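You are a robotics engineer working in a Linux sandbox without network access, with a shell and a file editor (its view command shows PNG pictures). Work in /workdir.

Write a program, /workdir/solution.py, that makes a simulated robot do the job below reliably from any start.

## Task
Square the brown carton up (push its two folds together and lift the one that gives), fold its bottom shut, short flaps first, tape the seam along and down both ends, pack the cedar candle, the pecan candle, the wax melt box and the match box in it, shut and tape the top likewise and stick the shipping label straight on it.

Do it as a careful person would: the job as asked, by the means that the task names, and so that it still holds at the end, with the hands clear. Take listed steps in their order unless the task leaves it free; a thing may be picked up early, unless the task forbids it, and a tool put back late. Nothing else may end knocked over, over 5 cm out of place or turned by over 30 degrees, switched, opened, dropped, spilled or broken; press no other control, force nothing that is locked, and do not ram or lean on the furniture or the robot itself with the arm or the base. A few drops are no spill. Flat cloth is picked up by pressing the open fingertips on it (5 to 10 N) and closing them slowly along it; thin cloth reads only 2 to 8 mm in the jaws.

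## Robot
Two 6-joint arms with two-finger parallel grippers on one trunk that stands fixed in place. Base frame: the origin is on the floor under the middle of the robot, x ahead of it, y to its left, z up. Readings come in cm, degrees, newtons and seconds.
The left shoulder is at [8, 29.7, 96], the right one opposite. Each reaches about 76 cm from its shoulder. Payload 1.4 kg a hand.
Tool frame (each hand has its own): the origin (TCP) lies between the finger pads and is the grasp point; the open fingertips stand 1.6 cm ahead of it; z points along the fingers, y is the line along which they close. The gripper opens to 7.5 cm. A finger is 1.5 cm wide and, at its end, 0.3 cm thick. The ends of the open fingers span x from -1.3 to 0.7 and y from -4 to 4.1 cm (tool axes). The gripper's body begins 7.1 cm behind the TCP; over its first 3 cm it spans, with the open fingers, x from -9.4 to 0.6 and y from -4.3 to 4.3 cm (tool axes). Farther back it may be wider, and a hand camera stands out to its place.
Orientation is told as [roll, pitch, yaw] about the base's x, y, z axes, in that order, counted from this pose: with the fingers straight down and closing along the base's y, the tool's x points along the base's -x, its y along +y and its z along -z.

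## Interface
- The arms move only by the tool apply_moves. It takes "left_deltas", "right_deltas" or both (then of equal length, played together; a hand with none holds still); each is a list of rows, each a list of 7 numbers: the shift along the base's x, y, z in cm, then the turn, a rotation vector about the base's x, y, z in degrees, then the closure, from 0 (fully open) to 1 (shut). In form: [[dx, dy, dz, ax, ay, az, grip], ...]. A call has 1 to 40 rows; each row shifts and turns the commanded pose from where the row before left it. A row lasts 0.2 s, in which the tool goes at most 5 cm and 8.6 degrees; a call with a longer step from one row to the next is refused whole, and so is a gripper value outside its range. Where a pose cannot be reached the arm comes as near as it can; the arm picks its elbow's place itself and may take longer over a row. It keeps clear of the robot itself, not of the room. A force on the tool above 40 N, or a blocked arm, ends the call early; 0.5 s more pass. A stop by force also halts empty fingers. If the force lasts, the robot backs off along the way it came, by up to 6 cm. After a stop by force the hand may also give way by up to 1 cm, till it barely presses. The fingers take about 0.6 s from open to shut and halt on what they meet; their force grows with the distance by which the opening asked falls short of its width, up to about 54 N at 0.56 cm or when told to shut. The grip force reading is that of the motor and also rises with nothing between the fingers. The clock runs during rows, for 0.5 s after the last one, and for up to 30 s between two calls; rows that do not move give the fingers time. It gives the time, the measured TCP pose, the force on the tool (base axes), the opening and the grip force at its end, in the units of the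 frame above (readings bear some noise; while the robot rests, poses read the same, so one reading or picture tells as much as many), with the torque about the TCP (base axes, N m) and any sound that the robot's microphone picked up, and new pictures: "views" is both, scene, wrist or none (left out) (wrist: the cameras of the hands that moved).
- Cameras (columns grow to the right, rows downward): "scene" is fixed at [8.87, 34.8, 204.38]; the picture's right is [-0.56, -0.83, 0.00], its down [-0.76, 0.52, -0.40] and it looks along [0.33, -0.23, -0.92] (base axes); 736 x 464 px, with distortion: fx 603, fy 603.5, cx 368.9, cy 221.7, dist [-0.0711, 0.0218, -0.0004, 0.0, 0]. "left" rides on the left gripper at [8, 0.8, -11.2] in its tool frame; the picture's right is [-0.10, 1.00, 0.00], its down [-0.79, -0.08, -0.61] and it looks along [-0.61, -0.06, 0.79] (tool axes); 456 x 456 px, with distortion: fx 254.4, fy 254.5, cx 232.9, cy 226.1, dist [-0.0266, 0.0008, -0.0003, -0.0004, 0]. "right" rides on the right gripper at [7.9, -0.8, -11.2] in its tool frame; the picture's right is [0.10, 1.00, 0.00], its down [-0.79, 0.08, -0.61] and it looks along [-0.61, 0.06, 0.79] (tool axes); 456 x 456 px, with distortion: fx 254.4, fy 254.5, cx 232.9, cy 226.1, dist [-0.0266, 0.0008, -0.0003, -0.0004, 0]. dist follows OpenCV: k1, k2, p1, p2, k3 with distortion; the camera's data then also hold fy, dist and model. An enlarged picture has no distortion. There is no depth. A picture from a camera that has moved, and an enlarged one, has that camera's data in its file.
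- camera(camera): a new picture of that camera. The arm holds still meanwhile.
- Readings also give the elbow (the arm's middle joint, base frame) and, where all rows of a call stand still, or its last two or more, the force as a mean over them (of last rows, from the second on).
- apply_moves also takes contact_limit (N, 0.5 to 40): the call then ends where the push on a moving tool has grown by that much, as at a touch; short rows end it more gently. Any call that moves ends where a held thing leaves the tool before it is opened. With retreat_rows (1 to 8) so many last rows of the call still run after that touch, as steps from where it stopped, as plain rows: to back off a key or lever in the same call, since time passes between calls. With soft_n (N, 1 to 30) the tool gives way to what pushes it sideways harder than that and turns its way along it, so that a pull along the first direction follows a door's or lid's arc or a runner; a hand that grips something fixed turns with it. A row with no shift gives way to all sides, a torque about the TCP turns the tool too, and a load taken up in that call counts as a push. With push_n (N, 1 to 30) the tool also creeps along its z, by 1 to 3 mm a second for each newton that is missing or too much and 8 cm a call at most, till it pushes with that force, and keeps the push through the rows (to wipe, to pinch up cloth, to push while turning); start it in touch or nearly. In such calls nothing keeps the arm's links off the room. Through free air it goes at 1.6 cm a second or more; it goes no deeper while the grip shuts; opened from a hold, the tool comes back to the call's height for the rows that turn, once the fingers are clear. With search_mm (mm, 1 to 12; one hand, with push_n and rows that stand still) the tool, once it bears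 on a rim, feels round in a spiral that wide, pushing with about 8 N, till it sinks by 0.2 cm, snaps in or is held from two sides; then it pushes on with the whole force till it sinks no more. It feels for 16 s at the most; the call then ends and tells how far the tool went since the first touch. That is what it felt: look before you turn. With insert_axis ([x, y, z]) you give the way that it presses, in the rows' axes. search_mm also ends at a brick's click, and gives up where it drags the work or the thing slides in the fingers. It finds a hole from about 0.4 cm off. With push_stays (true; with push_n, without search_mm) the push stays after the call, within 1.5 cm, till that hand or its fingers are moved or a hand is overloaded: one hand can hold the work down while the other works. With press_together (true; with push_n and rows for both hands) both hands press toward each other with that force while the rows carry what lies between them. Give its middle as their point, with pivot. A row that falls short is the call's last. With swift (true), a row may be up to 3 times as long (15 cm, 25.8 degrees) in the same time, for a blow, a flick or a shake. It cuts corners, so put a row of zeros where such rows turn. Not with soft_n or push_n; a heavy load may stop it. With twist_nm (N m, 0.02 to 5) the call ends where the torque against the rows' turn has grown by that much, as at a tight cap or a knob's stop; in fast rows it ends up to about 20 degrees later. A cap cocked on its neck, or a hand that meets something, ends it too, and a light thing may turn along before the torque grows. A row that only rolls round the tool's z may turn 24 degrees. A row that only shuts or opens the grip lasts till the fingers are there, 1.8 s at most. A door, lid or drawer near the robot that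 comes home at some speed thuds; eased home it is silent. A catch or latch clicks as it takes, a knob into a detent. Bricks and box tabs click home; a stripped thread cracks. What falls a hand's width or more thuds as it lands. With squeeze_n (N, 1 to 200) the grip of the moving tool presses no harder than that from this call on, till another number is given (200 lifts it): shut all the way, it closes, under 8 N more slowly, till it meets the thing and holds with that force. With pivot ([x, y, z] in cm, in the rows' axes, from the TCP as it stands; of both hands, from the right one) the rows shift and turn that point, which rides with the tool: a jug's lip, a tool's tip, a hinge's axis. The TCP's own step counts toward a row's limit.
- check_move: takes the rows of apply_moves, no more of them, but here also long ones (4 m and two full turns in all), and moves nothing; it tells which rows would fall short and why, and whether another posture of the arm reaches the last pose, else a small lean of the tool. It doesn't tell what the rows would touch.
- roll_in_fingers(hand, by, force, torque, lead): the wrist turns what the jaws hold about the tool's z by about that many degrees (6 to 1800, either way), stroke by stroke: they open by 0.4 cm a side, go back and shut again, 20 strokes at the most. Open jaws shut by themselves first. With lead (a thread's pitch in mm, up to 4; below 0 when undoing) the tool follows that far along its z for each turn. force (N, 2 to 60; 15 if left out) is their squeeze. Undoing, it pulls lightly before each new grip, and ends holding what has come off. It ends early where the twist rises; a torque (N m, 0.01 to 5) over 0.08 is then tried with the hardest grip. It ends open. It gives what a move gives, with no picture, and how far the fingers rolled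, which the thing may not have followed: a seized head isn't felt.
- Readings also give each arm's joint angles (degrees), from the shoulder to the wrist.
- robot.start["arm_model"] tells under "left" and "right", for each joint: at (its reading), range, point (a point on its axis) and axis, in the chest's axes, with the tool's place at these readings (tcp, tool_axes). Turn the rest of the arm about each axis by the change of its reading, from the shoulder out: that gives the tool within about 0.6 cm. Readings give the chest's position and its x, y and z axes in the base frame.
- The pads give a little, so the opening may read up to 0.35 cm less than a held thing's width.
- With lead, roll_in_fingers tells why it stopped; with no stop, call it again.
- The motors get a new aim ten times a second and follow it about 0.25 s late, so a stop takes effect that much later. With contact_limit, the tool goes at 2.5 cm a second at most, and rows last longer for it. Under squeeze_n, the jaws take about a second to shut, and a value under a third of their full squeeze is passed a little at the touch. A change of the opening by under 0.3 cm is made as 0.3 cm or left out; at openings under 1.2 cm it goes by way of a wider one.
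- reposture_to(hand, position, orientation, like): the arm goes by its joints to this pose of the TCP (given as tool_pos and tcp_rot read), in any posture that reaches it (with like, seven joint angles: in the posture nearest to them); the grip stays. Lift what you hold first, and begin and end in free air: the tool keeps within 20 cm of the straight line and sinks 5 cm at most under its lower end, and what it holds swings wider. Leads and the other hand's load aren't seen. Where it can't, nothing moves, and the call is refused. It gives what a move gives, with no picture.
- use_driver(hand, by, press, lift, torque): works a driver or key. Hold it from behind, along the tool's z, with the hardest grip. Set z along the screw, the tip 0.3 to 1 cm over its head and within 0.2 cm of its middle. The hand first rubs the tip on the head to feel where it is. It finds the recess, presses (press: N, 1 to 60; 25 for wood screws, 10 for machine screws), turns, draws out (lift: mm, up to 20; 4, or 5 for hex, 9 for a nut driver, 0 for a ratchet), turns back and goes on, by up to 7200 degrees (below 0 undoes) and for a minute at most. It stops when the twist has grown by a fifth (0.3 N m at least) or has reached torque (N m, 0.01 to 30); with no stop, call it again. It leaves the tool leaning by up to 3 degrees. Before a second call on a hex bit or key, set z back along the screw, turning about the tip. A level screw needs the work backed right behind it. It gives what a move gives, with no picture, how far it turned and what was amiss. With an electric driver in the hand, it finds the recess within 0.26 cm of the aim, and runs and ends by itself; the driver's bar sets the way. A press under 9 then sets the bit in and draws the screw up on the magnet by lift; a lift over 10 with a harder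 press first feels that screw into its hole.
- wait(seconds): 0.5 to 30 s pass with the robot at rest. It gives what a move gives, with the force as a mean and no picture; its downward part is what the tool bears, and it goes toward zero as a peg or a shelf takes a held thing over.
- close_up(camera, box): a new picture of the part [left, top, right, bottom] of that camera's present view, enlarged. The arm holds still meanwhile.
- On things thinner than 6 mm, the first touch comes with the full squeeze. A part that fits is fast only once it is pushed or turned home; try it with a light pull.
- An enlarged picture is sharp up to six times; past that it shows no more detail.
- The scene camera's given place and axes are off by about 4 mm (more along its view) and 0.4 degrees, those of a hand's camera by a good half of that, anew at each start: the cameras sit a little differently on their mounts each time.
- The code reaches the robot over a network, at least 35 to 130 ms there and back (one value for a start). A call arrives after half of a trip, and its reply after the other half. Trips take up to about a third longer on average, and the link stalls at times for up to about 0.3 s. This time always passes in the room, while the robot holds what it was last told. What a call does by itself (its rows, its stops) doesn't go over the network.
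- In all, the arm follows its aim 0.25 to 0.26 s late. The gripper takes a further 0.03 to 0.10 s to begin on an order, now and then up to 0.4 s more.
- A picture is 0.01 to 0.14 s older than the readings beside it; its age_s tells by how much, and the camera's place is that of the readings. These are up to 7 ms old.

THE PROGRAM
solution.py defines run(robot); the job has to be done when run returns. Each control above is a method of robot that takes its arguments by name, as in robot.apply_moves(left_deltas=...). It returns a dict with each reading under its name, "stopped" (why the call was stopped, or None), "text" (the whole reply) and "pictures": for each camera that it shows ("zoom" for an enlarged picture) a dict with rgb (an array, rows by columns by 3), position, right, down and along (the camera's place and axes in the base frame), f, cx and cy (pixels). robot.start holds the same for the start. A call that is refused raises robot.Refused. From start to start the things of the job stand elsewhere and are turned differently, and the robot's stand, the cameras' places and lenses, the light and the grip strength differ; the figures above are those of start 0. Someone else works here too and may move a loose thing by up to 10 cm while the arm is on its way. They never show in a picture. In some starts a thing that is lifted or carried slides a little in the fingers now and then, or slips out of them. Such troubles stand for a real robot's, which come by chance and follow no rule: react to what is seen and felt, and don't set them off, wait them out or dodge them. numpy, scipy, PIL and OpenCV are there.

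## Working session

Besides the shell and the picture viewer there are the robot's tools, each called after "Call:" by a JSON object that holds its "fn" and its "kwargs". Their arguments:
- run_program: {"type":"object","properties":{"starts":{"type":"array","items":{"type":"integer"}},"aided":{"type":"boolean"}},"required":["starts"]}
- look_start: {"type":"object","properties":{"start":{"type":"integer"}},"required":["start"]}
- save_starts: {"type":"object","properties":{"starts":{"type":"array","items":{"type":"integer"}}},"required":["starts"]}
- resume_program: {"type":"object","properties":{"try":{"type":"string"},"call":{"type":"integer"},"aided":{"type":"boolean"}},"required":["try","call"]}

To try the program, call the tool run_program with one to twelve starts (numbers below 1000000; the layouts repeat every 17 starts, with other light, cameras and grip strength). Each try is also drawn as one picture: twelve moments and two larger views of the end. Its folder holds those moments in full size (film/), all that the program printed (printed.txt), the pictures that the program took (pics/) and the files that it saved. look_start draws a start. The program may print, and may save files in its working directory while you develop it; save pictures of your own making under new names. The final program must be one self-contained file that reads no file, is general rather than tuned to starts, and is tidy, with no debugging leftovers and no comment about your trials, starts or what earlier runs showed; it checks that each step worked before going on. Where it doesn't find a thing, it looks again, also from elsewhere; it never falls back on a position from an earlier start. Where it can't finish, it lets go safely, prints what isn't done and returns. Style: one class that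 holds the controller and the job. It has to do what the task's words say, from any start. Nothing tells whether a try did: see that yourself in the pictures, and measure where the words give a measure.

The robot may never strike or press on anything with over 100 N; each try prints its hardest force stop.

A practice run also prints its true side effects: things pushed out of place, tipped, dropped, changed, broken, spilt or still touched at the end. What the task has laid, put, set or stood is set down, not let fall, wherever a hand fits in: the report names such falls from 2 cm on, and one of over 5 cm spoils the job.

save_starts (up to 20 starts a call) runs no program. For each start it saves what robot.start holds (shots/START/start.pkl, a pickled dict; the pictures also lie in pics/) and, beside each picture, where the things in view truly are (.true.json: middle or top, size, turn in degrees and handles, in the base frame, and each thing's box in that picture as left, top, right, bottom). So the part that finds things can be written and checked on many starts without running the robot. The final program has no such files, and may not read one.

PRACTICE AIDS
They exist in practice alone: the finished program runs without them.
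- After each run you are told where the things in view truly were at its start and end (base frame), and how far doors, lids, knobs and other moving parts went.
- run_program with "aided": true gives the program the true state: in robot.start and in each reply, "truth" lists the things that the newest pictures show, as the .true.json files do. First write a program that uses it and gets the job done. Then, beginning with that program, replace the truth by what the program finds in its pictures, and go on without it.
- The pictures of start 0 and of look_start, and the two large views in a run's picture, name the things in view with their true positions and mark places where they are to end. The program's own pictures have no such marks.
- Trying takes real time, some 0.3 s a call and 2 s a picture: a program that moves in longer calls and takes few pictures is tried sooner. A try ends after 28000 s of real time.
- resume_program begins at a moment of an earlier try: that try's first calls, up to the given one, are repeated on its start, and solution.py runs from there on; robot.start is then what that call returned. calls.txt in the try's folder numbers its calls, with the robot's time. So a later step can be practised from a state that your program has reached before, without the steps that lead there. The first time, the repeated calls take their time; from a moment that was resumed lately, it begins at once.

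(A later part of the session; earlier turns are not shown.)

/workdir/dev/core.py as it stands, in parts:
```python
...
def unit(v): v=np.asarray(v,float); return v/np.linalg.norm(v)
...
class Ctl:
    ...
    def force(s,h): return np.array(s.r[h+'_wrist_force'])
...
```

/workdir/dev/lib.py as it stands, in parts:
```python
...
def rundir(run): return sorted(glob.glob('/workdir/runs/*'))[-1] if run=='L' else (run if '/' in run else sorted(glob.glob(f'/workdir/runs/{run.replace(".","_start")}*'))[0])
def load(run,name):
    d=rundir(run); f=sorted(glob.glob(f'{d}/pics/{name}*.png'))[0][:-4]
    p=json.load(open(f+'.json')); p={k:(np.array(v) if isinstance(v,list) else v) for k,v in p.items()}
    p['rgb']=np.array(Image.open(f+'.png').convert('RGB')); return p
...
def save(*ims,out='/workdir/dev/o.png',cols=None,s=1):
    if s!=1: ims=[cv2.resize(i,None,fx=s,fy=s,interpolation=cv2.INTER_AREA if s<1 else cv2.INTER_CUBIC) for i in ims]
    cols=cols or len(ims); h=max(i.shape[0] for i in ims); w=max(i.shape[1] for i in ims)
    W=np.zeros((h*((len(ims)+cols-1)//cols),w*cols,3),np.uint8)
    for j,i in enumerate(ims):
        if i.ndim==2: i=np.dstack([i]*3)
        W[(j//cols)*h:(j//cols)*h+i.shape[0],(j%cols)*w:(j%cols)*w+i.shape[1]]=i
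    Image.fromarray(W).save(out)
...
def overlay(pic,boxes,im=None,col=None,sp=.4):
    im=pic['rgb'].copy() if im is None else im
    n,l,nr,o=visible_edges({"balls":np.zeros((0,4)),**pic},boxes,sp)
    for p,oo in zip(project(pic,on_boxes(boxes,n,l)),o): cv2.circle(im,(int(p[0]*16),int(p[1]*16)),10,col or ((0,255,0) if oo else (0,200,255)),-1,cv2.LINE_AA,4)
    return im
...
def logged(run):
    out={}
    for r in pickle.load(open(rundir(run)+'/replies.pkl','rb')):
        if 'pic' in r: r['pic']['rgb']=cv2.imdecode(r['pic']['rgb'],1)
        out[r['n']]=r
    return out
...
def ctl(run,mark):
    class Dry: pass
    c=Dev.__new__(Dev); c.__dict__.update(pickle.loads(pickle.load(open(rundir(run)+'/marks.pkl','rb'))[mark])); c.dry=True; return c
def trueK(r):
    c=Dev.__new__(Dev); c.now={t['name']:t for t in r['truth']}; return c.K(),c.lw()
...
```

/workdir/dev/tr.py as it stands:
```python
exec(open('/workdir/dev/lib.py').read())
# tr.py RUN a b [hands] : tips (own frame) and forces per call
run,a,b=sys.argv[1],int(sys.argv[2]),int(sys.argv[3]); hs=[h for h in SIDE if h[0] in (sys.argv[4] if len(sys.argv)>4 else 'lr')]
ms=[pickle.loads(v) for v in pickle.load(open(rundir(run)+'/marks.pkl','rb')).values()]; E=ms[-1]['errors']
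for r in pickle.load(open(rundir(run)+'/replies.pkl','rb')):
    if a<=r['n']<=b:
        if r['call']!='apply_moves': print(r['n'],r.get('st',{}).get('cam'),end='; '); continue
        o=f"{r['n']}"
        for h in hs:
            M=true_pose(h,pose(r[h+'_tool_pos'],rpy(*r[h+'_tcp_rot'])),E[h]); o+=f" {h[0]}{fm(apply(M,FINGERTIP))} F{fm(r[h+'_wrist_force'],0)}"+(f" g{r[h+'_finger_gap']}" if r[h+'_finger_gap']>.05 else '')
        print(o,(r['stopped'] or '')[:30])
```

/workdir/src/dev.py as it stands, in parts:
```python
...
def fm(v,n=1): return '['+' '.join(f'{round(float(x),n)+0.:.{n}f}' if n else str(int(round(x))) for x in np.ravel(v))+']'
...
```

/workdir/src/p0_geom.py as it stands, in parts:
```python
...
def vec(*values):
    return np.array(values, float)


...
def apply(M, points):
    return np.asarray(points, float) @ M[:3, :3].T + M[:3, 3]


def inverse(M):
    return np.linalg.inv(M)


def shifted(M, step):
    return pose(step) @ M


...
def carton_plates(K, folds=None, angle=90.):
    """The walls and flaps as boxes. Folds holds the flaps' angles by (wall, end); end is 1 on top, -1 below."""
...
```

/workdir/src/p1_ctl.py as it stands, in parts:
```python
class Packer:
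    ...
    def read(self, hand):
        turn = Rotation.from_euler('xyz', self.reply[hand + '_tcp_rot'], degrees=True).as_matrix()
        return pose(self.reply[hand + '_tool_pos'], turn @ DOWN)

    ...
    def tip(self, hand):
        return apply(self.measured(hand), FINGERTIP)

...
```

```bash
cd /workdir; cat dev/lib.py; cat dev/show.py; cat dev/cl.py; cat dev/dall.sh; ls runs/080_start110; sed -n '/@s5/,$p' runs/080_start110/log.txt | cut -c1-330 | head -70
```

```text
import os,sys,json,glob,pickle
from PIL import Image
for f in sorted(glob.glob('/workdir/src/p[0-8]*.py')): pass
exec(''.join(open(f).read() for f in sorted(glob.glob('/workdir/src/p[0-8]*.py')))+open('/workdir/src/dev.py').read())
def rundir(run): return sorted(glob.glob('/workdir/runs/*'))[-1] if run=='L' else (run if '/' in run else sorted(glob.glob(f'/workdir/runs/{run.replace(".","_start")}*'))[0])
def load(run,name):
    d=rundir(run); f=sorted(glob.glob(f'{d}/pics/{name}*.png'))[0][:-4]
    p=json.load(open(f+'.json')); p={k:(np.array(v) if isinstance(v,list) else v) for k,v in p.items()}
    p['rgb']=np.array(Image.open(f+'.png').convert('RGB')); return p
def ortho(pic,x0,x1,y0,y1,z,k=40,grid=1,M=np.eye(4)):
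    xs=x1-(np.arange(int((x1-x0)*k))+.5)/k; ys=y1-(np.arange(int((y1-y0)*k))+.5)/k
    P=apply(M,np.stack(np.broadcast_arrays(xs[:,None],ys[None,:],z),-1))
    uv=project(pic,P).astype(np.float32)
    im=cv2.remap(pic['rgb'],uv[...,0],uv[...,1],cv2.INTER_CUBIC)
    if grid:
        for x in range(int(np.ceil(x0)),int(x1)+1):
            if x%grid: continue
            cv2.putText(im,str(x),(0,int((x1-x)*k)+4),0,.35,(255,255,0))
            for y in range(int(np.ceil(y0)),int(y1)+1):
                if y%grid==0: cv2.circle(im,(int((y1-y)*k),int((x1-x)*k)),1,(0,255,255),-1)
        for y in range(int(np.ceil(y0)),int(y1)+1):
            if y%grid==0: cv2.putText(im,str(y),(int((y1-y)*k)-7,10),0,.35,(255,255,0))
    return im
def save(*ims,out='/workdir/dev/o.png',cols=None,s=1):
    if s!=1: ims=[cv2.resize(i,None,fx=s,fy=s,interpolation=cv2.INTER_AREA if s<1 else cv2.INTER_CUBIC) for i in ims]
    cols=cols or len(ims); h=max(i.shape[0] for i in ims); w=max(i.shape[1] for i in ims)
    W=np.zeros((h*((len(ims)+cols-1)//cols),w*cols,3),np.uint8)
    for j,i in enumerate(ims):
        if i.ndim==2: i=np.dstack([i]*3)
        W[(j//cols)*h:(j//cols)*h+i.shape[0],(j%cols)*w:(j%cols)*w+i.shape[1]]=i
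    Image.fromarray(W).save(out)
def truth_of(i):
    Tt={}
    for c in ['scene','left','right']:
        for t in json.load(open(f'/workdir/shots/{i}/pics/000_{c}.true.json'))['things']: Tt[t['name']]=t
    return Tt
OFF={0:(0,0),1:(-10,-5),2:(5,-5),3:(5,5),4:(0,5),5:(5,-5),6:(-5,0),7:(-5,0),8:(-10,-5),9:(-10,0),10:(0,-5),11:(-5,-5),12:(-5,5),13:(-5,5),14:(-10,-5),15:(0,-5),16:(0,10)}
def overlay(pic,boxes,im=None,col=None,sp=.4):
    im=pic['rgb'].copy() if im is None else im
    n,l,nr,o=visible_edges({"balls":np.zeros((0,4)),**pic},boxes,sp)
    for p,oo in zip(project(pic,on_boxes(boxes,n,l)),o): cv2.circle(im,(int(p[0]*16),int(p[1]*16)),10,col or ((0,255,0) if oo else (0,200,255)),-1,cv2.LINE_AA,4)
    return im
def shot(i,cam='scene'):
    st=pickle.load(open(f'/workdir/shots/{i}/start.pkl','rb')); p=st['pictures'][cam]
    return {k:np.array(v) if isinstance(v,list) else v for k,v in p.items()},st
def logged(run):
    out={}
    for r in pickle.load(open(rundir(run)+'/replies.pkl','rb')):
        if 'pic' in r: r['pic']['rgb']=cv2.imdecode(r['pic']['rgb'],1)
        out[r['n']]=r
    return out
def show(run,ns,h=400,cols=3):
    L=logged(run); al=[n for n in L if 'pic' in L[n]]; ims=[]
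    for n in ns:
        n=al[n] if n<0 else min(al,key=lambda a:abs(a-n)); i=L[n]['pic']['rgb']; i=cv2.resize(i,(int(i.shape[1]*h/i.shape[0]),h),interpolation=cv2.INTER_AREA)
        cv2.putText(i,str(n),(2,14),0,.5,(255,255,0)); ims.append(i)
    save(*ims,cols=min(cols,len(ims)))
def ctl(run,mark):
    class Dry: pass
    c=Dev.__new__(Dev); c.__dict__.update(pickle.loads(pickle.load(open(rundir(run)+'/marks.pkl','rb'))[mark])); c.dry=True; return c
def trueK(r):
    c=Dev.__new__(Dev); c.now={t['name']:t for t in r['truth']}; return c.K(),c.lw()
def dryctl(i):
    import io,contextlib
    g=dict(globals()); g['ns']={}; src=open('/workdir/dev/dry.py').read(); exec(src[src.index('class Dry'):src.index('if __name__')],g)
    d=g['Dry'](i); c=DryDev(d); c.verbose=False
    with contextlib.redirect_stdout(io.StringIO()): c.survey()
    return c
exec(open('/workdir/dev/lib.py').read())
a=sys.argv[1:]; o={'h':400,'c':3}
for k in o:
    for x in a[1:]:
        if x[0]==k: o[k]=int(x[1:]); a.remove(x)
show(a[0],list(map(int,a[1:])),o['h'],o['c'])
exec(open('/workdir/dev/lib.py').read())
# cl.py RUN hand n... : pose in the carton's frame and nearest things
run,h=sys.argv[1],{'l':'left','r':'right'}[sys.argv[2]]
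c=ctl(run,'s2'); L=logged(run)
for n in map(int,sys.argv[3:]):
    k=max(m for m in L if m<=n and 'st' in L[m] and L[m]['st']['K'] is not None); st=L[k]['st']; K=st['K']
    c.folds={}; c.place_carton(K,st['folds'],st['angle'])
    m=max(m for m in L if m<=n and 'left_tool_pos' in L[m]); c.reply=L[m]; M=c.measured(h); q=solve_joints(h,M)[0]; b=c.balls(h,q)
    near={k:box_gap(b,v) for k,v in c.world.items()}; ks=sorted(near,key=near.get)[:3]; T=inverse(K)@M
    print(n,'K',fm(K[:2,3],0)+f'{heading(K[:,0]):.0f}','tip',fm(apply(T,FINGERTIP)),'z',fm(T[:3,2],2),'q',fm(q,0),'F',fm(K[:3,:3].T@c.force(h),0),f'g{c.gap(h):.1f}',*[f"{x.replace('carton ','')}={near[x]:.1f}#{int(np.argmin([box_gap(bb[None],c.world[x]) for bb in b]))}" for x in ks])
#!/bin/bash
cp /workdir/solution.py /tmp/full.py
export OMP_NUM_THREADS=1 OPENBLAS_NUM_THREADS=1 SOL=/tmp/full.py
echo ${@:-$(seq 0 16)} | tr ' ' '\n' | xargs -P2 -I{} sh -c 'python3 /workdir/dev/dry.py {} -v > /tmp/d{}.txt 2>&1'
calls.txt
film.png
log.txt
marks.pkl
printed.txt
replies.pkl
solution.py
@s5=425 t904 <work on the carton: [41.0 -1.0 81.3]36 -0.5> <pack the carton: [39.0 -3.0 81.3]40 1.7> <turn the carton over: [34.6 -3.4 83.6]39 3.8> <hold the carton: [0] 0.5> <pinch: [40 60 60 32 0 0] > #431 saw q0.50/1 lb100 err[-0.2 -0.2 0.0]-0,-0 | rb94 K[38.5 -3.7 88.4]
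#440 saw q0.48/1 lb100 err[-0.1 -0.2 0.0]-0,-0 | lb91 rb92 K[34.3 -3.1 83.6] x43
<hold the carton: [0] 0.5> <pinch: [40 30 60 32 -15 -15] > #446 saw q0.51/1 lb100 err[-0.1 -0.2 0.0]-0,-0 | fb90
#455 saw q0.51/1 lb100 err[-0.2 -0.2 0.0]0,0 | rb91 K[38.9 -3.0 81.2] x44
#466 saw q0.51/1 lb100 err[-0.2 -0.2 0.1]0,0 | K[38.8 -3.0 81.2]
#476 saw q0.51/1 lb100 err[-0.2 -0.2 0.1]-0,0 | bb90 rb90 K[39.2 -3.2 81.2] x43
#477 wax[-2.4 0.1]0=[-2.2 0.3 -3.1]t4
#479 saw q0.49/1 lb100 err[-0.2 -0.2 0.1]-0,0 | fb90
  #488 STOP  [('left ', "row 1 (row 1: the arm can't take that pose from this posture; short by 0.0 cm and 4.0 degrees)")]
#491 saw q0.54/1 lb100 err[-0.3 -0.2 0.1]-0,0 | K[39.0 -3.0 81.2]
#492 wax[-2.1 4.2]0=[-2.0 4.8 -3.2]t4

@s6=492 t1045 #502 saw q0.50/1 lb100 err[-0.3 -0.2 0.1]-0,0 | lb90
  #507 NOTE the left forearm leant on something, up to 5 N 
  #508 NOTE the left forearm leant on something, up to 7 N 
  #509 NOTE the left forearm leant on something, up to 7 N 
  #510 NOTE the left forearm leant on something, up to 7 N 
  #511 NOTE the left forearm leant on something, up to 8 N 
  #512 NOTE the left forearm leant on something, up to 7 N 
#513 saw q0.47/1 lb100 err[-0.2 -0.2 0.1]-0,0 | K[39.1 -3.2 81.2] x44
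#514 wax?[-2.1 4.2]0=[-2.0 4.7 -3.2]t4 mat[4.6 -2.0]0=[4.3 -2.2 -3.4]t0
#516 saw q0.48/1 lb100 err[-0.2 -0.2 0.1]-0,0 | 
  #522 NOTE the left forearm leant on something, up to 5 N 
  #523 NOTE the left forearm leant on something, up to 10 N 
  #524 NOTE the left forearm leant on something, up to 9 N 
#530 saw q0.48/1 lb100 err[-0.2 -0.2 0.1]0,0 | K[38.4 -2.6 81.2] x50
#531 wax[-1.2 4.9]0=[-1.8 4.9 -3.2]t4 mat[6.5 3.0]-21=[6.2 2.8 -3.4]t0
#533 saw q0.47/1 lb100 err[-0.2 -0.2 0.1]0,0 | 
  #543 NOTE the left forearm leant on something, up to 10 N 
  #544 NOTE the left forearm leant on something, up to 6 N 
#546 saw q0.46/1 lb100 err[-0.2 -0.2 0.1]-0,1 | ft-3 K[37.8 -2.7 81.2] x53
#547 wax?[-1.2 4.9]0=[-1.7 4.9 -3.2]t4 mat[6.5 2.9]-21=[6.2 2.7 -3.4]t0
#549 saw q0.46/1 lb100 err[-0.2 -0.2 0.1]-0,1 | 
  #558 NOTE the left forearm leant on something, up to 9 N 
  #559 NOTE the left forearm leant on something, up to 5 N 
#561 saw q0.46/1 lb100 err[-0.2 -0.2 0.1]0,0 | ft-4 K[37.2 -2.8 81.2] x56
#562 wax[-1.0 4.8]0=[-1.6 4.9 -3.2]t4 mat[6.5 2.8]-18=[6.2 2.6 -3.4]t0
#564 saw q0.46/1 lb100 err[-0.2 -0.2 0.1]0,0 | 
  #573 NOTE the left forearm leant on something, up to 9 N 
  #574 NOTE the left forearm leant on something, up to 4 N 
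#576 saw q0.44/1 lb100 err[-0.2 -0.2 0.1]-0,0 | ft-5 K[36.3 -3.1 81.2] x62
#577 wax[-1.1 4.8]0=[-1.5 4.9 -3.2]t4 mat[6.4 2.9]-18=[6.2 2.7 -3.4]t0
#579 saw q0.43/1 lb100 err[-0.2 -0.2 0.1]0,0 | 
  #590 NOTE the left forearm leant on something, up to 6 N 
  #591 NOTE the left forearm leant on something, up to 5 N 
#593 saw q0.44/1 lb100 err[-0.2 -0.2 0.1]0,0 | K[35.3 -4.3 81.2] x64
#594 wax?[-1.1 4.8]0=[-1.5 4.9 -3.2]t4 mat[6.4 3.2]-15=[6.3 3.1 -3.4]t0

attempt>pack

@e2=594 t1241 Could not pack the match box: the match box does not go into the carton.
#597 saw q0.40/1 lb100 err[-0.2 -0.2 0.1]-0,1 | rb90 K[35.4 -4.3 81.2]
#598 saw q0.42/1 lb100 err[-0.2 -0.2 0.1]-0,0 | 
<hold the carton: [0] 0.5> <pinch: [40 45 45 32 0 0] > #601 saw q0.39/1 lb100 err[-0.2 -0.2 0.1]-0,1 | lb90 K[35.3 -4.3 81.2]
#602 saw q0.41/1 lb100 err[-0.2 -0.2 0.1]-0,0 | 
#611 saw q0.37/1 lb100 err[-0.2 -0.2 0.0]-0,1 | bb90 K[39.4 -2.6 81.2] x43
#612 saw q0.38/1 lb100 err[-0.2 -0.2 0.0]-0,1 | 
#613 saw q0.40/1 lb100 err[-1.0 2.1 2.3]-0,5 | 
#614 saw q0.41/1 lb100 err[0.1 -0.1 7.2]0,-2 | 
#615 saw q0.41/1 lb100 err[3.3 -3.4 2.4]0,-3 | 
#616 saw q0.37/1 lb100 err[-0.2 -0.2 0.0]0,1 | 
#617 saw q0.36/1 lb100 err[-0.8 2.4 2.3]-0,-5 | 
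#618 saw q0.39/1 lb100 err[0.1 -0.1 7.2]1,-2 | 
#619 saw q0.38/1 lb100 err[5.2 -1.8 2.3]-0,8 | 
<hold the carton: [0] 0.5> <pinch: [32 45 45 32 -15 -15] > #626 saw q0.35/1 lb100 err[3.3 -3.6 2.4]-0,-2 | fb90 K[39.4 -2.7 81.2]
#627 saw q0.39/1 lb100 err[3.5 -3.5 2.4]1,-3 | 
#636 saw q0.16/1 lb100 err[-2.6 1.5 -2.8]-15,-8 | K[35.7 1.4 84.1] x46 tilt[0.00 -0.99 0.11]
#637 saw q0.20/1 lb100 err[-4.4 2.7 -2.8]-3,-1 | 
#638 saw q0.44/1 lb100 err[-5.2 5.5 -0.5]-3,-1 | 
#639 saw q0.29/1 lb100 err[-4.4 2.9 4.3]-2,-1 | 
```

```bash
cd /workdir; cat > /tmp/a.py <<'E'
exec(open('/workdir/dev/lib.py').read())
L=logged('080.110'); ims=[]
for n in (455,593,611):
    p=L[n]['pic']; K,w=trueK(L[n]); st=L[n]['st']
    K=shifted(K,vec(-.2,-.2,0))
    im=overlay(p,list(carton_plates(K,st['folds'],w).values())); ims.append(cv2.resize(im,(600,int(600*im.shape[0]/im.shape[1]))))
save(*ims)
E
python3 /tmp/a.py
```

```text
(no output)
```

View /workdir/dev/o.png

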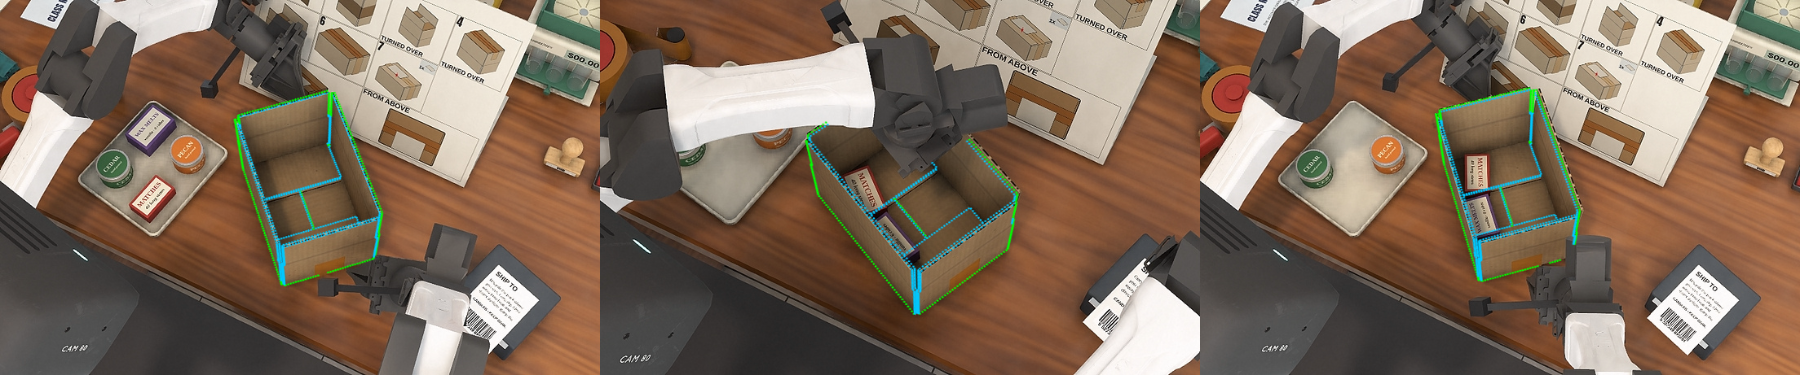

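```bash
cd /workdir; sed -n '/@s4/,$p' runs/080_start112/log.txt | cut -c1-300 | head -40; echo ======; sed -n '/@s2/,$p' runs/080_start116/log.txt | cut -c1-300 | head -32
```

```text
@s4=156 t367 <work on the carton: [47.0 -1.0 88.4]41 2.5> <lay the gun down: [44.5 51.9 78.9]-36 2.2> <gun: [52.5 43.8 78.9]7 8.7> <grip: [0 -4 0] 6.2> <gun: [43.2 52.2 78.9]-36 10.2> <hold: [4] 4.0> #179 saw q0.48/1 lb85 rb87 fb49 bb49 err[-0.1 0.0 0.0]-0,-0 | 
<hold: [4] 4.0> #184 saw q0.52/1 lb85 rb87 err[0.0 0.0 0.1]-0,0 | bb90 fb90 lb90 rb90 K[45.0 -1.1 88.4]
<grip: [0 4 -1] 8.7>   #188 NOTE heard rip
  #189 NOTE heard rip
  #190 NOTE heard rip
  #193 NOTE heard rip
  #194 NOTE heard rip
#202 saw q0.58/1 lb85 rb87 err[0.0 0.1 0.1]-0,-0 | 
<tape: [] 0.0> <hold: [4] 3.4> #206 saw q0.49/2 lb85 rb87 err[-0.1 0.1 0.1]0,-1 | x38
<hold: [4] 3.4> #212 saw q0.38/2 lb85 rb87 err[-0.5 -0.3 0.1]-1,-4 | K[45.0 -1.0 88.4] x37
  #213 NOTE heard snap
<grip: [0 -1 0] 8.5>   #216 NOTE heard rip
  #217 NOTE heard rip
  #218 NOTE heard rip, rip
<: [] 0.0 0.0>   #224 NOTE heard rip
#233 saw q0.59/1 lb85 rb87 err[0.0 0.0 0.1]0,-1 | lb91 rb91
<tape: [] 0.0> 
attempt>tape_shut

@e1=234 t527 Could not tape the bottom: the tape does not lie on the seam.
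  #236 NOTE heard snap
<grip: [0 1 0] 8.7> #244 saw q0.53/1 lb85 rb87 err[0.0 0.0 0.1]-0,-0 | x38
<work on the carton: [47.0 -1.0 88.4]41 2.5> <gun: [42.5 52.0 78.9]-35 9.9> <hold: [4] 4.0> #252 saw q0.49/1 lb85 rb87 err[0.0 0.0 0.0]0,-0 | lb91 x37
<hold: [4] 4.0> #257 saw q0.47/1 lb85 rb87 err[0.0 0.0 0.1]-0,0 | 
<grip: [0 -1 0] 8.2>   #261 NOTE heard rip
  #262 NOTE heard rip, rip
  #263 NOTE heard rip
<: [] 0.5 0.2>   #268 NOTE heard rip
  #269 NOTE heard rip
#278 saw q0.58/1 lb85 rb87 err[0.0 0.1 0.0]0,-0 | K[45.0 -0.9 88.4]
<tape: [] 0.0> <hold: [4] 3.8> #282 saw q0.52/2 lb85 rb87 err[-0.1 0.1 0.0]0,-1 | 
<hold: [4] 3.8> #288 saw q0.39/2 lb85 rb87 err[-0.5 -0.3 0.0]-1,-3 | K[44.9 -0.8 88.4]
  #289 NOTE heard snap
<grip: [0 0 0] 8.0>   #292 NOTE heard rip
  #293 NOTE heard rip
  #294 NOTE heard rip, rip
<: [] 0.5 0.2>   #299 NOTE heard rip
  #300 NOTE heard rip
#309 saw q0.60/1 lb85 rb87 err[0.0 0.1 0.1]0,-0 | 
<tape: [] 0.0> 
======
@s2=40 t72 edge 20.5 board [56.0 -0.3] 28 bench [38 -6] gun[0.2 0.5]-1 wax[-0.1 0.4]0 mat[-0.1 0.3]-0 ced[-0.1 0.4] pec[-0.1 0.3] shi[-0.1 0.1]0 [25 55]
<reach the folds: [0] 0.6> <stances: [10 -22 10 -13] 0.6 0.8> #46 saw q0.74/3  err[0.1 0.3 -0.2]-0,-0 | K[38.4 -6.6 76.8]
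<open the carton: [38.2 -8.3 76.0]2 2.2> <45: [14] 32.8 10.7> #62 saw q0.64/1  err[0.1 0.2 0.0]-0,0 | w79 K[39.0 -11.0 83.5] x96
#69 saw q0.66/3  err[0.1 0.2 0.0]-0,-0 | w88 K[39.1 -11.5 83.6] x98

@s3=69 t131 <work on the carton: [39.0 -4.0 88.4]36 2.4> <hold the carton: [1] -0.3> <pinch: [32 15 45 40 15 15] > #75 saw q0.70/1  err[0.1 0.2 0.0]-0,-0 | 
#84 saw q0.23/1  err[4.0 1.4 0.1]-91,24 | w66 K[40.4 -8.9 88.4] x117
#85 saw q0.23/1  err[4.0 1.4 0.1]-91,23 | 
#86 saw q0.31/1  err[1.8 2.6 -4.9]-91,13 | 
#87 saw q0.17/1  err[3.0 3.1 0.1]-98,31 | 
#88 saw q0.31/1  err[3.9 4.3 -4.9]-90,13 | 
#89 saw q0.52/1  err[0.1 0.2 0.1]-1,48 | 
#90 saw q0.24/1  err[2.7 0.7 -4.8]-26,23 | 
#91 saw q0.50/1  err[0.1 0.2 0.1]-1,0 | 
#92 saw q0.24/1  err[2.1 1.0 -4.8]-26,26 | 
<turn the carton over: [37.8 -6.4 83.6]76 3.4> <hold the carton: [0] 0.5> <pinch: [40 15 15 40 15 15] > #97 saw q0.54/1  err[0.2 0.3 0.0]0,48 | K[40.4 -9.0 88.4]
#101 saw q0.51/1  err[0.0 0.3 0.0]-0,51 | w64 K[40.8 -10.6 88.4] x145
<turn the carton over: [37.9 -7.1 83.6]90 5.3> <hold the carton: [1] -1.7> 
attempt>fold_shut>stand_carton>carry>best

@e1=101 t199 Could not fold the bottom shut: no room to hold the carton.
#107 saw q0.55/1  err[0.2 0.3 0.1]-0,51 | K[40.8 -10.7 88.4]
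<work on the carton: [39.0 -4.0 88.4]36 2.4> <turn the carton over: [38.0 -7.2 83.6]91 5.2> <hold the carton: [0] -1.6> 
attempt>fold_shut>stand_carton>carry>best

@e2=107 t210 Could not fold the bottom shut: no room to hold the carton.
#109 saw q0.54/1  err[0.2 0.3 0.1]-0,51 | 
<work on the carton: [39.0 -4.0 88.4]36 2.4> <turn the carton over: [38.0 -7.2 83.6]91 5.2> <hold the carton: [0] -1.6> 
attempt>fold_shut>stand_carton>carry>best

@e3=109 t213 Could not fold the bottom shut: no room to hold the carton.
#111 saw q0.54/1  err[0.2 0.3 0.1]-0,51 | 
```

```bash
cd /workdir; python3 dev/show.py 080.112 203 234 310 h500 c3; cp dev/o.png dev/o1.png; python3 dev/show.py 080.116 75 84 101 h450 c3; python3 dev/tr.py 080.116 75 84
```

```text
75 scene; 76 l[34.1 0.6 82.4] F[-3 2 0] r[38.1 -23.4 82.2] F[1 -1 0] 
77 l[35.0 -0.8 83.0] F[-2 8 0] r[37.4 -22.2 82.5] F[3 -9 -1] 
78 l[37.1 2.3 91.2] F[0 7 -1] r[34.8 -19.2 89.4] F[3 -8 0] 
79 l[38.8 1.7 97.4] F[-3 2 0] r[33.0 -14.4 94.9] F[1 -2 0] 
80 l[41.5 1.6 97.0] F[-4 1 0] r[32.4 -10.0 98.1] F[1 1 1] 
81 l[43.3 1.3 93.5] F[-3 0 1] r[32.0 -7.5 96.1] F[0 -2 1] 
82 l[43.3 1.3 93.4] F[-2 0 2] r[31.9 -7.4 95.7] F[0 -1 0] 
83 l[49.9 5.3 92.0] F[-4 0 -1] r[26.7 -11.4 91.7] F[2 0 -1] 
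84 scene; 
```

View /workdir/dev/o1.png

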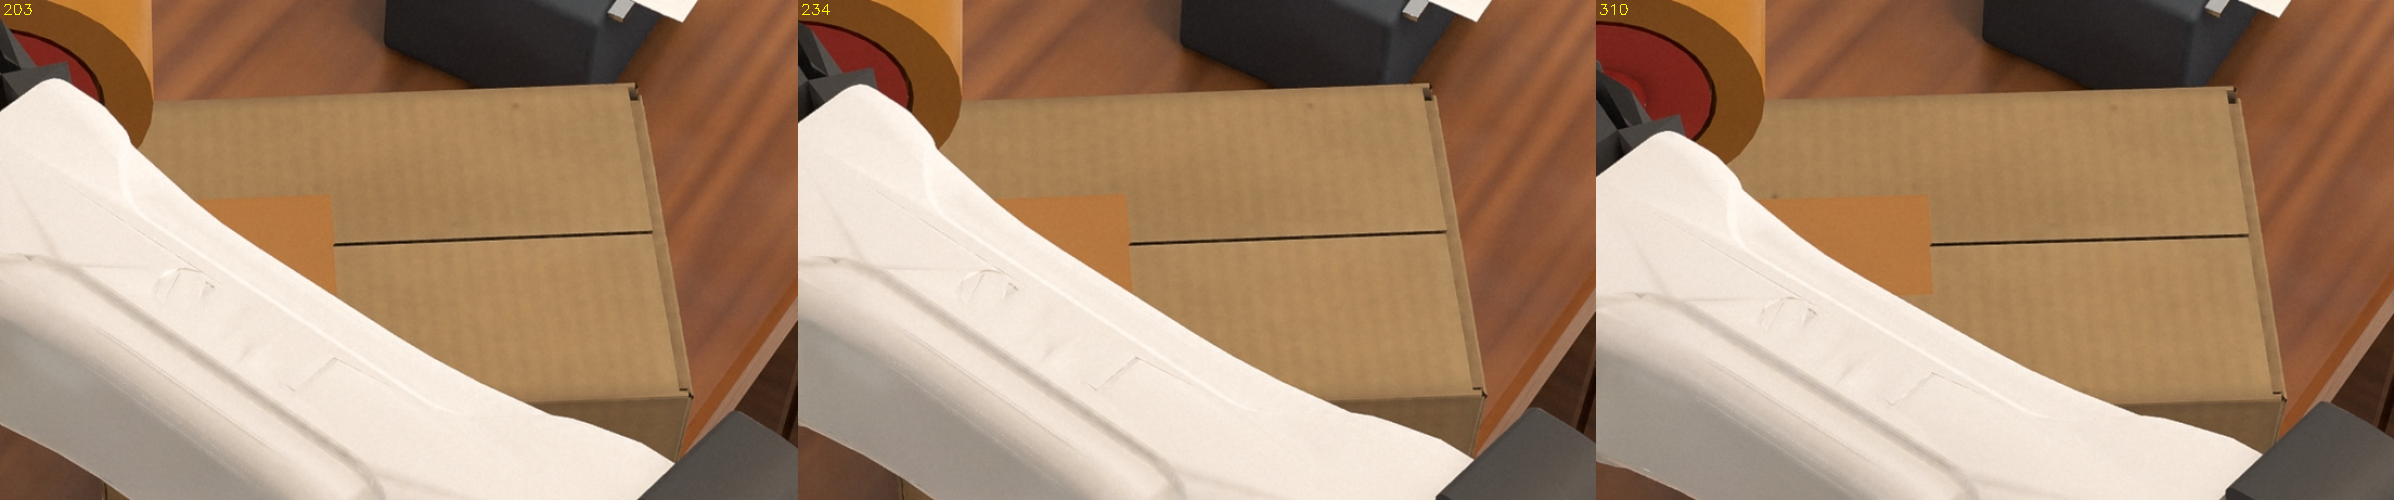

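View /workdir/dev/o.png

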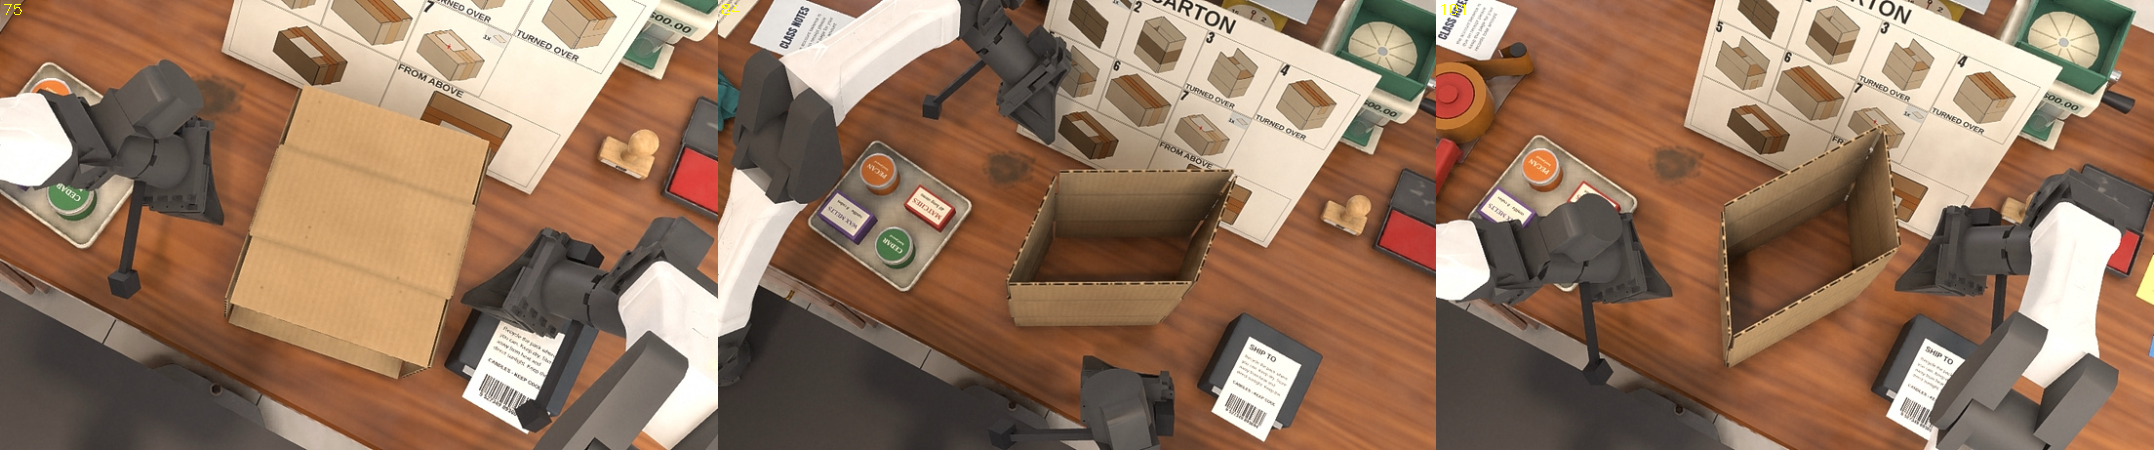

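```bash
cd /workdir; cat dev/h1.py dev/part.py dev/ed.py; for s in 102 105 106 107 108 110 112 114 116 118; do echo $s $(grep -a '@s3' runs/080_start$s/log.txt | cut -c1-200); grep -a -A1 '@s3' runs/080_start$s/log.txt | tail -1 | cut -c1-150; done
```

```text
QUIET=True
def experiment(c):
    global PINCH_ROLL
    import builtins
    c.park('right'); 
    if c.held: c.lay_gun(c.gun)
    c.verbose=False
    def note_(tag,*a,**k):
        if c.dry: return
        c.picture('scene',box_corners(pose(c.carton[:3,3]),vec(15,15,8))); K=c.K()
        if K is not None: print(f"{tag}:{heading((K[2,2],K[2,1])):.0f}",end=' ')
    c.note_=note_
    base=c.carton.copy()
    for roll,old in ((15,True),(15,True),(15,False),(15,False),(0,False),(0,False),(15,False),(15,False)):
        PINCH_ROLL=roll; K=c.carton; q=quarters(K)
        step=standing(base@spun(90*(q-quarters(base)+1),0),c.folds)
        print('\nroll',roll,'old' if old else 'new',q,quarters(step),end=' ')
        c.carry(step,[pose((0,*(3*step[2,1:3])))] if old else turning_holds(K,step),1); c.see_tumbled(K); print(c.state(),end=' ')
QUIET=True
def experiment(c):
    c.stop=3; c.patience=2; c.do_job()
def sub(f,a,b,n=1):
    f='/workdir/src/'+f if '/' not in f else f
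    s=open(f).read(); assert s.count(a)>=1,(f,a); assert n==0 or s.count(a)==n,(f,a,s.count(a)); open(f,'w').write(s.replace(a,b))
def rep(f,name,new):
    """replace a whole def"""
    import re
    f='/workdir/src/'+f; s=open(f).read()
    m=re.search(r'^( *)def '+name+r'\(',s,re.M); ind=m.group(1)
    e=re.search(r'\n\n+(?= {0,%d}\S)'%len(ind),s[m.start():]); end=m.start()+e.start() if e else len(s.rstrip('\n'))
    open(f,'w').write(s[:m.start()]+new.strip('\n')+s[end:])
102 @s3=66 t132 <work on the carton: [43.0 -4.0 88.4]36 2.7> <hold the carton: [0] 0.5> <pinch: [32 30 60 40 45 15] > #71 saw q0.63/1 err[0.0 -0.9 0.0]0,1 | K[42.9 -4.5 83.6]
#80 saw q0.54/1  err[0.0 -0.9 0.0]0,-0 | w77 K[42.2 -3.5 88.4] x39
105 @s3=122 t233 <work on the carton: [47.0 -1.0 88.4]41 2.5> <hold the carton: [0] 0.5> <pinch: [32 60 60 32 30 30] > #127 saw q0.62/1 err[-0.5 0.1 0.0]-0,0 | K[46.0 -1.4 83.6]
#136 saw q0.59/1  err[-0.4 0.1 0.0]-0,0 | w86 K[47.0 -0.9 88.4] x42
106 @s3=67 t136 <work on the carton: [43.0 -1.0 88.4]36 2.8> <hold the carton: [0] 0.2> <pinch: [32 60 60 32 60 30] > #73 saw q0.61/1 err[-0.4 -0.4 0.0]-0,1 |
#82 saw q0.68/1  err[-0.5 -0.4 0.0]-0,1 | w86 K[43.3 -0.7 88.4] x36
107 @s3=83 t155 <work on the carton: [47.0 -1.0 88.4]41 2.5> <hold the carton: [0] 0.5> <pinch: [32 30 60 40 30 30] > #88 saw q0.66/1 err[0.8 0.4 0.0]0,-2 |
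#97 saw q0.76/1  err[0.9 0.1 0.0]0,0 | w87 K[45.3 -0.8 88.4] x39
108 @s3=70 t143 <work on the carton: [43.0 -1.0 88.4]36 2.8> <hold the carton: [1] -0.2> <pinch: [32 60 60 32 45 45] > #75 saw q0.58/1 err[0.3 -0.1 0.0]-0,0 |
#84 saw q0.53/1  err[0.3 -0.2 0.0]0,-0 | w81 K[42.1 -0.6 88.4] x37
110 @s3=74 t139 <work on the carton: [39.0 -4.0 88.4]36 2.1> <hold the carton: [1] 0.1> <pinch: [32 15 45 32 0 0] > #79 saw q0.71/1 err[-0.1 -0.2 0.0]-0,-0 |
#88 saw q0.57/1  err[-0.2 -0.3 0.0]0,-1 | w72 K[38.3 -2.9 88.4] x43
112 @s3=68 t140 <work on the carton: [47.0 -1.0 88.4]41 2.5> <hold the carton: [0] -0.1> <pinch: [32 60 60 32 75 75] > #73 saw q0.68/1 err[0.0 0.0 0.0]0,0 | K[46.2 -8.5 83.6]
#82 saw q0.47/1  err[0.0 0.0 0.0]-1,1 | w90 K[46.6 -1.4 88.4] x39
114 @s3=67 t127 <work on the carton: [43.0 -1.0 88.4]36 2.8> <hold the carton: [1] 0.1> <pinch: [32 60 60 32 15 15] > #72 saw q0.65/1 err[-0.1 0.3 0.0]0,0 | x101
#81 saw q0.53/1  err[0.0 0.2 0.0]0,-0 | w92 K[40.6 2.7 88.4] x24
116 @s3=69 t131 <work on the carton: [39.0 -4.0 88.4]36 2.4> <hold the carton: [1] -0.3> <pinch: [32 15 45 40 15 15] > #75 saw q0.70/1 err[0.1 0.2 0.0]-0,-0 |
#84 saw q0.23/1  err[4.0 1.4 0.1]-91,24 | w66 K[40.4 -8.9 88.4] x117
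118 @s3=67 t130 <work on the carton: [43.0 -1.0 88.4]36 2.8> <hold the carton: [0] 0.5> <pinch: [32 60 60 40 45 15] > #72 saw q0.65/1 err[0.6 -0.1 0.0]0,0 |
#81 saw q0.50/1  err[0.6 -0.1 0.0]-0,0 | w93 K[42.4 -0.4 88.4] x35
```

```bash
cd /workdir; cat > /tmp/a.py <<'E'
exec(open('/workdir/dev/lib.py').read())
for s,n0 in ((102,71),(105,127),(106,73),(107,88),(108,75),(110,79),(112,73),(114,72),(116,75),(118,72)):
    run=f'080.{s}'; c=ctl(run,'s2'); L={r['n']:r for r in pickle.load(open(rundir(run)+'/replies.pkl','rb'))}
    K=L[n0]['st']['K']; o=[]
    for n in range(n0+1,n0+8):
        c.reply=L[n]; d=c.tip('left')-c.tip('right'); ax=unit(d)
        o.append(f"{np.linalg.norm(d):.1f}/{d[2]:+.1f}/{c.force('left')@ax:.0f},{-c.force('right')@ax:.0f}")
    c.reply=L[n0+2]
    print(s,f"w{trueK(L[n0])[1]:.0f}>{trueK(L[n0+9])[1]:.0f}",fm(apply(inverse(K),c.tip('left'))),fm(apply(inverse(K),c.tip('right'))),*o)
E
python3 /tmp/a.py
```

```text
102 w88>77 [10.9 -2.3 -2.8] [-10.7 -2.6 -3.1] 25.0/-0.1/1,1 21.6/+0.3/8,6 21.6/+0.8/7,7 21.5/+3.6/5,7 21.4/+2.6/3,8 21.3/+0.7/1,8 21.4/+0.7/5,8
105 w88>86 [10.9 -2.3 -3.0] [-10.8 -2.5 -3.1] 24.8/-0.3/2,-0 21.7/+0.2/8,6 21.7/+0.1/6,7 21.6/+3.4/6,5 21.7/+2.6/5,8 21.7/+0.2/4,9 21.7/+0.2/4,9
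106 w88>86 [10.8 -2.7 -3.2] [-10.8 -2.6 -3.0] 24.5/+0.3/1,-0 21.7/-0.0/8,7 21.6/-1.3/7,7 21.4/+3.9/6,7 21.5/+1.7/5,9 21.4/+0.3/4,9 21.4/+0.2/5,8
107 w91>87 [10.9 -2.3 -2.8] [-10.8 -2.6 -3.2] 24.9/-0.2/1,0 21.7/+0.3/7,7 21.7/+1.2/5,8 21.6/+3.2/6,6 21.5/+2.2/4,9 21.4/+0.3/4,8 21.4/+0.3/5,8
108 w88>81 [10.8 -0.9 -3.1] [-10.8 -1.0 -3.1] 24.6/+0.1/2,1 21.6/+0.1/8,6 21.6/-0.8/6,7 21.7/+4.0/6,8 21.7/+2.5/4,9 21.7/-0.0/3,10 21.6/+0.1/6,9
110 w88>72 [10.9 -0.8 -2.8] [-10.9 -1.2 -3.1] 24.9/+0.2/3,2 21.8/+0.4/9,8 21.9/+1.5/7,8 21.8/+3.2/5,6 21.7/+1.3/4,5 21.4/-0.2/5,7 21.2/-0.9/5,6
112 w88>90 [10.9 -2.7 -3.3] [-10.9 -2.8 -3.2] 24.5/-0.1/2,1 21.8/+0.1/7,7 21.7/-0.8/6,8 21.5/+2.6/6,8 21.5/+2.0/5,9 21.5/+0.3/3,10 21.5/+0.3/5,11
114 w88>92 [10.9 -1.1 -3.3] [-10.7 -1.0 -3.1] 24.6/+0.9/1,1 21.6/-0.1/7,7 21.4/-0.1/7,7 21.2/+2.6/6,6 21.0/+0.6/6,6 21.0/-0.2/4,8 21.0/-0.2/5,8
116 w88>66 [10.9 -0.6 -2.8] [-10.6 -1.1 -3.3] 24.3/+0.1/2,1 21.5/+0.5/8,9 21.7/+1.8/6,7 17.3/+2.4/1,2 14.8/-1.1/-2,-1 14.5/-2.6/-3,1 14.5/-2.3/-2,0
118 w88>93 [10.9 -2.7 -3.1] [-10.7 -2.5 -3.1] 24.9/+0.1/1,0 21.6/-0.2/8,7 21.6/-0.0/7,7 21.6/+3.5/5,6 21.6/+2.3/5,7 21.6/-0.1/5,5 21.6/+0.1/7,7
```

```bash
cd /workdir; for s in 102 105 106 107 108 114 118; do echo "== $s $(grep -ao '<pack the carton[^>]*>' runs/080_start$s/log.txt)"; sed -n '/@s6/,/@s7/p' runs/080_start$s/log.txt | grep -ao 'mat.\?\[[^]]*\][-0-9]*=\[[^]]*\]t[0-9]*\|leant' | uniq -c | tr -s ' \n' ' '; echo; sed -n '/@s8/,/@s9/p' runs/080_start$s/log.txt | grep -a 'pec' | tail -1 | grep -ao '[a-z]\{3\}?\?\[\|=\[[^]]*\]t[0-9]*' | tr -d '\n'; echo; done
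```

```text
== 102 <pack the carton: [45.0 -6.0 81.3]50 1.7>
 1 mat[5.0 -0.1]0=[4.9 -0.1 -3.4]t0 2 leant 1 mat[5.6 1.6]-9=[5.6 1.7 -3.4]t0 2 leant 1 mat[5.4 2.5]-6=[5.5 2.3 -3.4]t0 1 mat[5.8 3.5]-6=[5.7 3.5 -3.4]t0 1 mat[6.0 5.1]-3=[5.8 5.1 -3.4]t0 
wax[=[-2.1 4.9 -3.2]t4mat[=[5.9 5.1 -3.4]t0ced[=[-2.4 -4.6 -2.7]t6pec[=[2.5 -1.7 -2.7]t6
== 105 <pack the carton: [45.0 0.0 81.3]50 1.7>
 1 mat[4.6 0.1]0=[4.4 0.1 -3.4]t0 1 mat[5.2 2.6]-9=[5.1 2.7 -3.4]t0 1 mat[5.2 3.2]-9=[5.1 3.4 -3.4]t0 1 mat[5.1 3.8]-6=[5.2 3.8 -3.4]t0 
wax[=[-2.3 4.8 -3.2]t4mat[=[5.1 3.9 -3.4]t0ced[=[-2.2 -4.6 -2.7]t6pec[=[2.0 -1.1 -2.7]t5
== 106 <pack the carton: [43.0 0.0 81.3]40 1.7>
 1 mat[5.0 0.0]-3=[4.9 0.0 -3.4]t0 3 leant 1 mat[5.9 2.5]-12=[5.9 2.6 -3.4]t0 2 leant 1 mat[5.9 2.5]-12=[5.8 2.5 -3.4]t0 2 leant 1 mat[5.9 2.5]-12=[5.9 2.5 -3.4]t0 1 leant 1 mat[5.9 3.5]-9=[5.9 3.5 -3.4]t0 1 mat[5.8 3.5]-6=[5.9 3.6 -3.4]t0 1 mat[5.9 3.8]-6=[5.9 3.7 -3.4]t0 
wax[=[-1.3 4.9 -3.2]t4mat[=[5.9 3.7 -3.4]t0ced[=[-2.1 -4.5 -2.7]t5pec[=[2.1 -0.9 -2.7]t6
== 107 <pack the carton: [47.0 0.0 81.3]50 1.7>
 1 mat[5.0 0.4]0=[4.8 0.3 -3.4]t0 1 mat[5.9 2.9]-9=[5.7 2.8 -3.4]t0 1 leant 1 mat[5.9 2.8]-9=[5.7 2.7 -3.4]t0 2 leant 1 mat[5.8 2.6]-6=[5.7 2.6 -3.4]t0 1 mat[6.0 3.6]-6=[5.7 3.6 -3.4]t0 
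wax?[=[-2.5 4.8 -3.2]t5mat[=[5.3 3.7 -3.4]t0ced[=[-2.2 -4.6 -2.7]t6pec[=[2.1 -1.0 -2.7]t6
== 108 <pack the carton: [45.0 -3.0 81.3]50 1.7>
 1 mat[4.4 0.2]0=[4.3 0.2 -3.4]t0 1 mat[5.1 2.6]-9=[5.1 2.3 -3.4]t0 1 mat[5.1 3.8]-6=[5.2 3.6 -3.4]t0 
wax[=[-2.4 4.8 -3.2]t5mat[=[5.2 3.9 -3.4]t0ced[=[-2.3 -4.6 -2.7]t6pec[=[2.1 -1.2 -2.7]t6
== 114 <pack the carton: [43.0 0.0 81.3]40 1.7>
 1 mat[4.9 0.2]0=[4.8 0.2 -3.4]t0 1 mat[5.8 3.1]-6=[5.7 3.1 -3.4]t0 1 leant 1 mat[5.8 2.8]-6=[5.6 2.8 -3.4]t0 1 leant 1 mat[5.5 2.8]-6=[5.5 2.7 -3.4]t0 1 mat[5.6 3.6]-6=[5.6 3.6 -3.4]t0 
wax[=[-2.0 4.8 -3.2]t4mat[=[5.2 3.8 -3.4]t0ced[=[-2.0 -4.6 -2.7]t6pec[=[2.1 -1.0 -2.7]t6
== 118 <pack the carton: [43.0 0.0 81.3]50 1.7>
 1 mat[4.9 0.1]0=[4.9 0.1 -3.4]t0 1 mat[5.5 2.1]-9=[5.5 2.2 -3.4]t0 1 mat[5.6 3.4]-9=[5.6 3.4 -3.4]t0 1 mat[5.5 3.8]-6=[5.5 3.8 -3.4]t0 
wax?[=[-1.6 4.9 -3.2]t4mat[=[5.5 3.9 -3.4]t0ced[=[-2.0 -4.6 -2.7]t6pec[=[2.2 -1.0 -2.7]t6
```

```bash
cd /workdir; sed -n '/@s5/,/@s7/p' runs/080_start118/log.txt | cut -c1-150 | tail -22 | head -14; 
```

```text
@s6=347 t699 #357 saw q0.37/2  err[0.7 -0.1 0.1]-1,-1 | lb90
#359 saw q0.38/2  err[0.7 -0.2 0.1]-1,-0 | 
#371 saw q0.37/2  err[0.8 -0.1 0.1]-0,-0 | K[40.4 1.4 81.2]
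#373 saw q0.40/2  err[0.9 -0.1 0.1]-0,-0 | 
#374 wax[-1.6 4.5]3=[-1.9 4.6 -3.2]t4 mat[4.9 0.1]0=[4.9 0.1 -3.4]t0
#377 saw q0.38/2  err[0.7 -0.1 0.1]-1,-1 | 
#379 saw q0.39/2  err[0.7 -0.1 0.1]-1,-1 | 
#394 saw q0.34/2  err[0.9 0.0 0.1]-0,-1 | K[39.7 2.7 81.2] x54
#396 saw q0.39/2  err[1.0 0.0 0.1]0,-0 | 
#397 wax[-1.6 4.5]0=[-1.8 4.8 -3.2]t4 mat[5.5 2.1]-9=[5.5 2.2 -3.4]t0
#400 saw q0.40/2  err[0.8 0.0 0.1]-0,-1 | 
#402 saw q0.41/2  err[0.9 0.0 0.1]0,-0 | 
#414 saw q0.41/2  err[0.8 0.0 0.1]-0,-0 | K[39.3 3.0 81.2] x56
#416 saw q0.44/2  err[0.9 0.0 0.1]0,-0 | 
```

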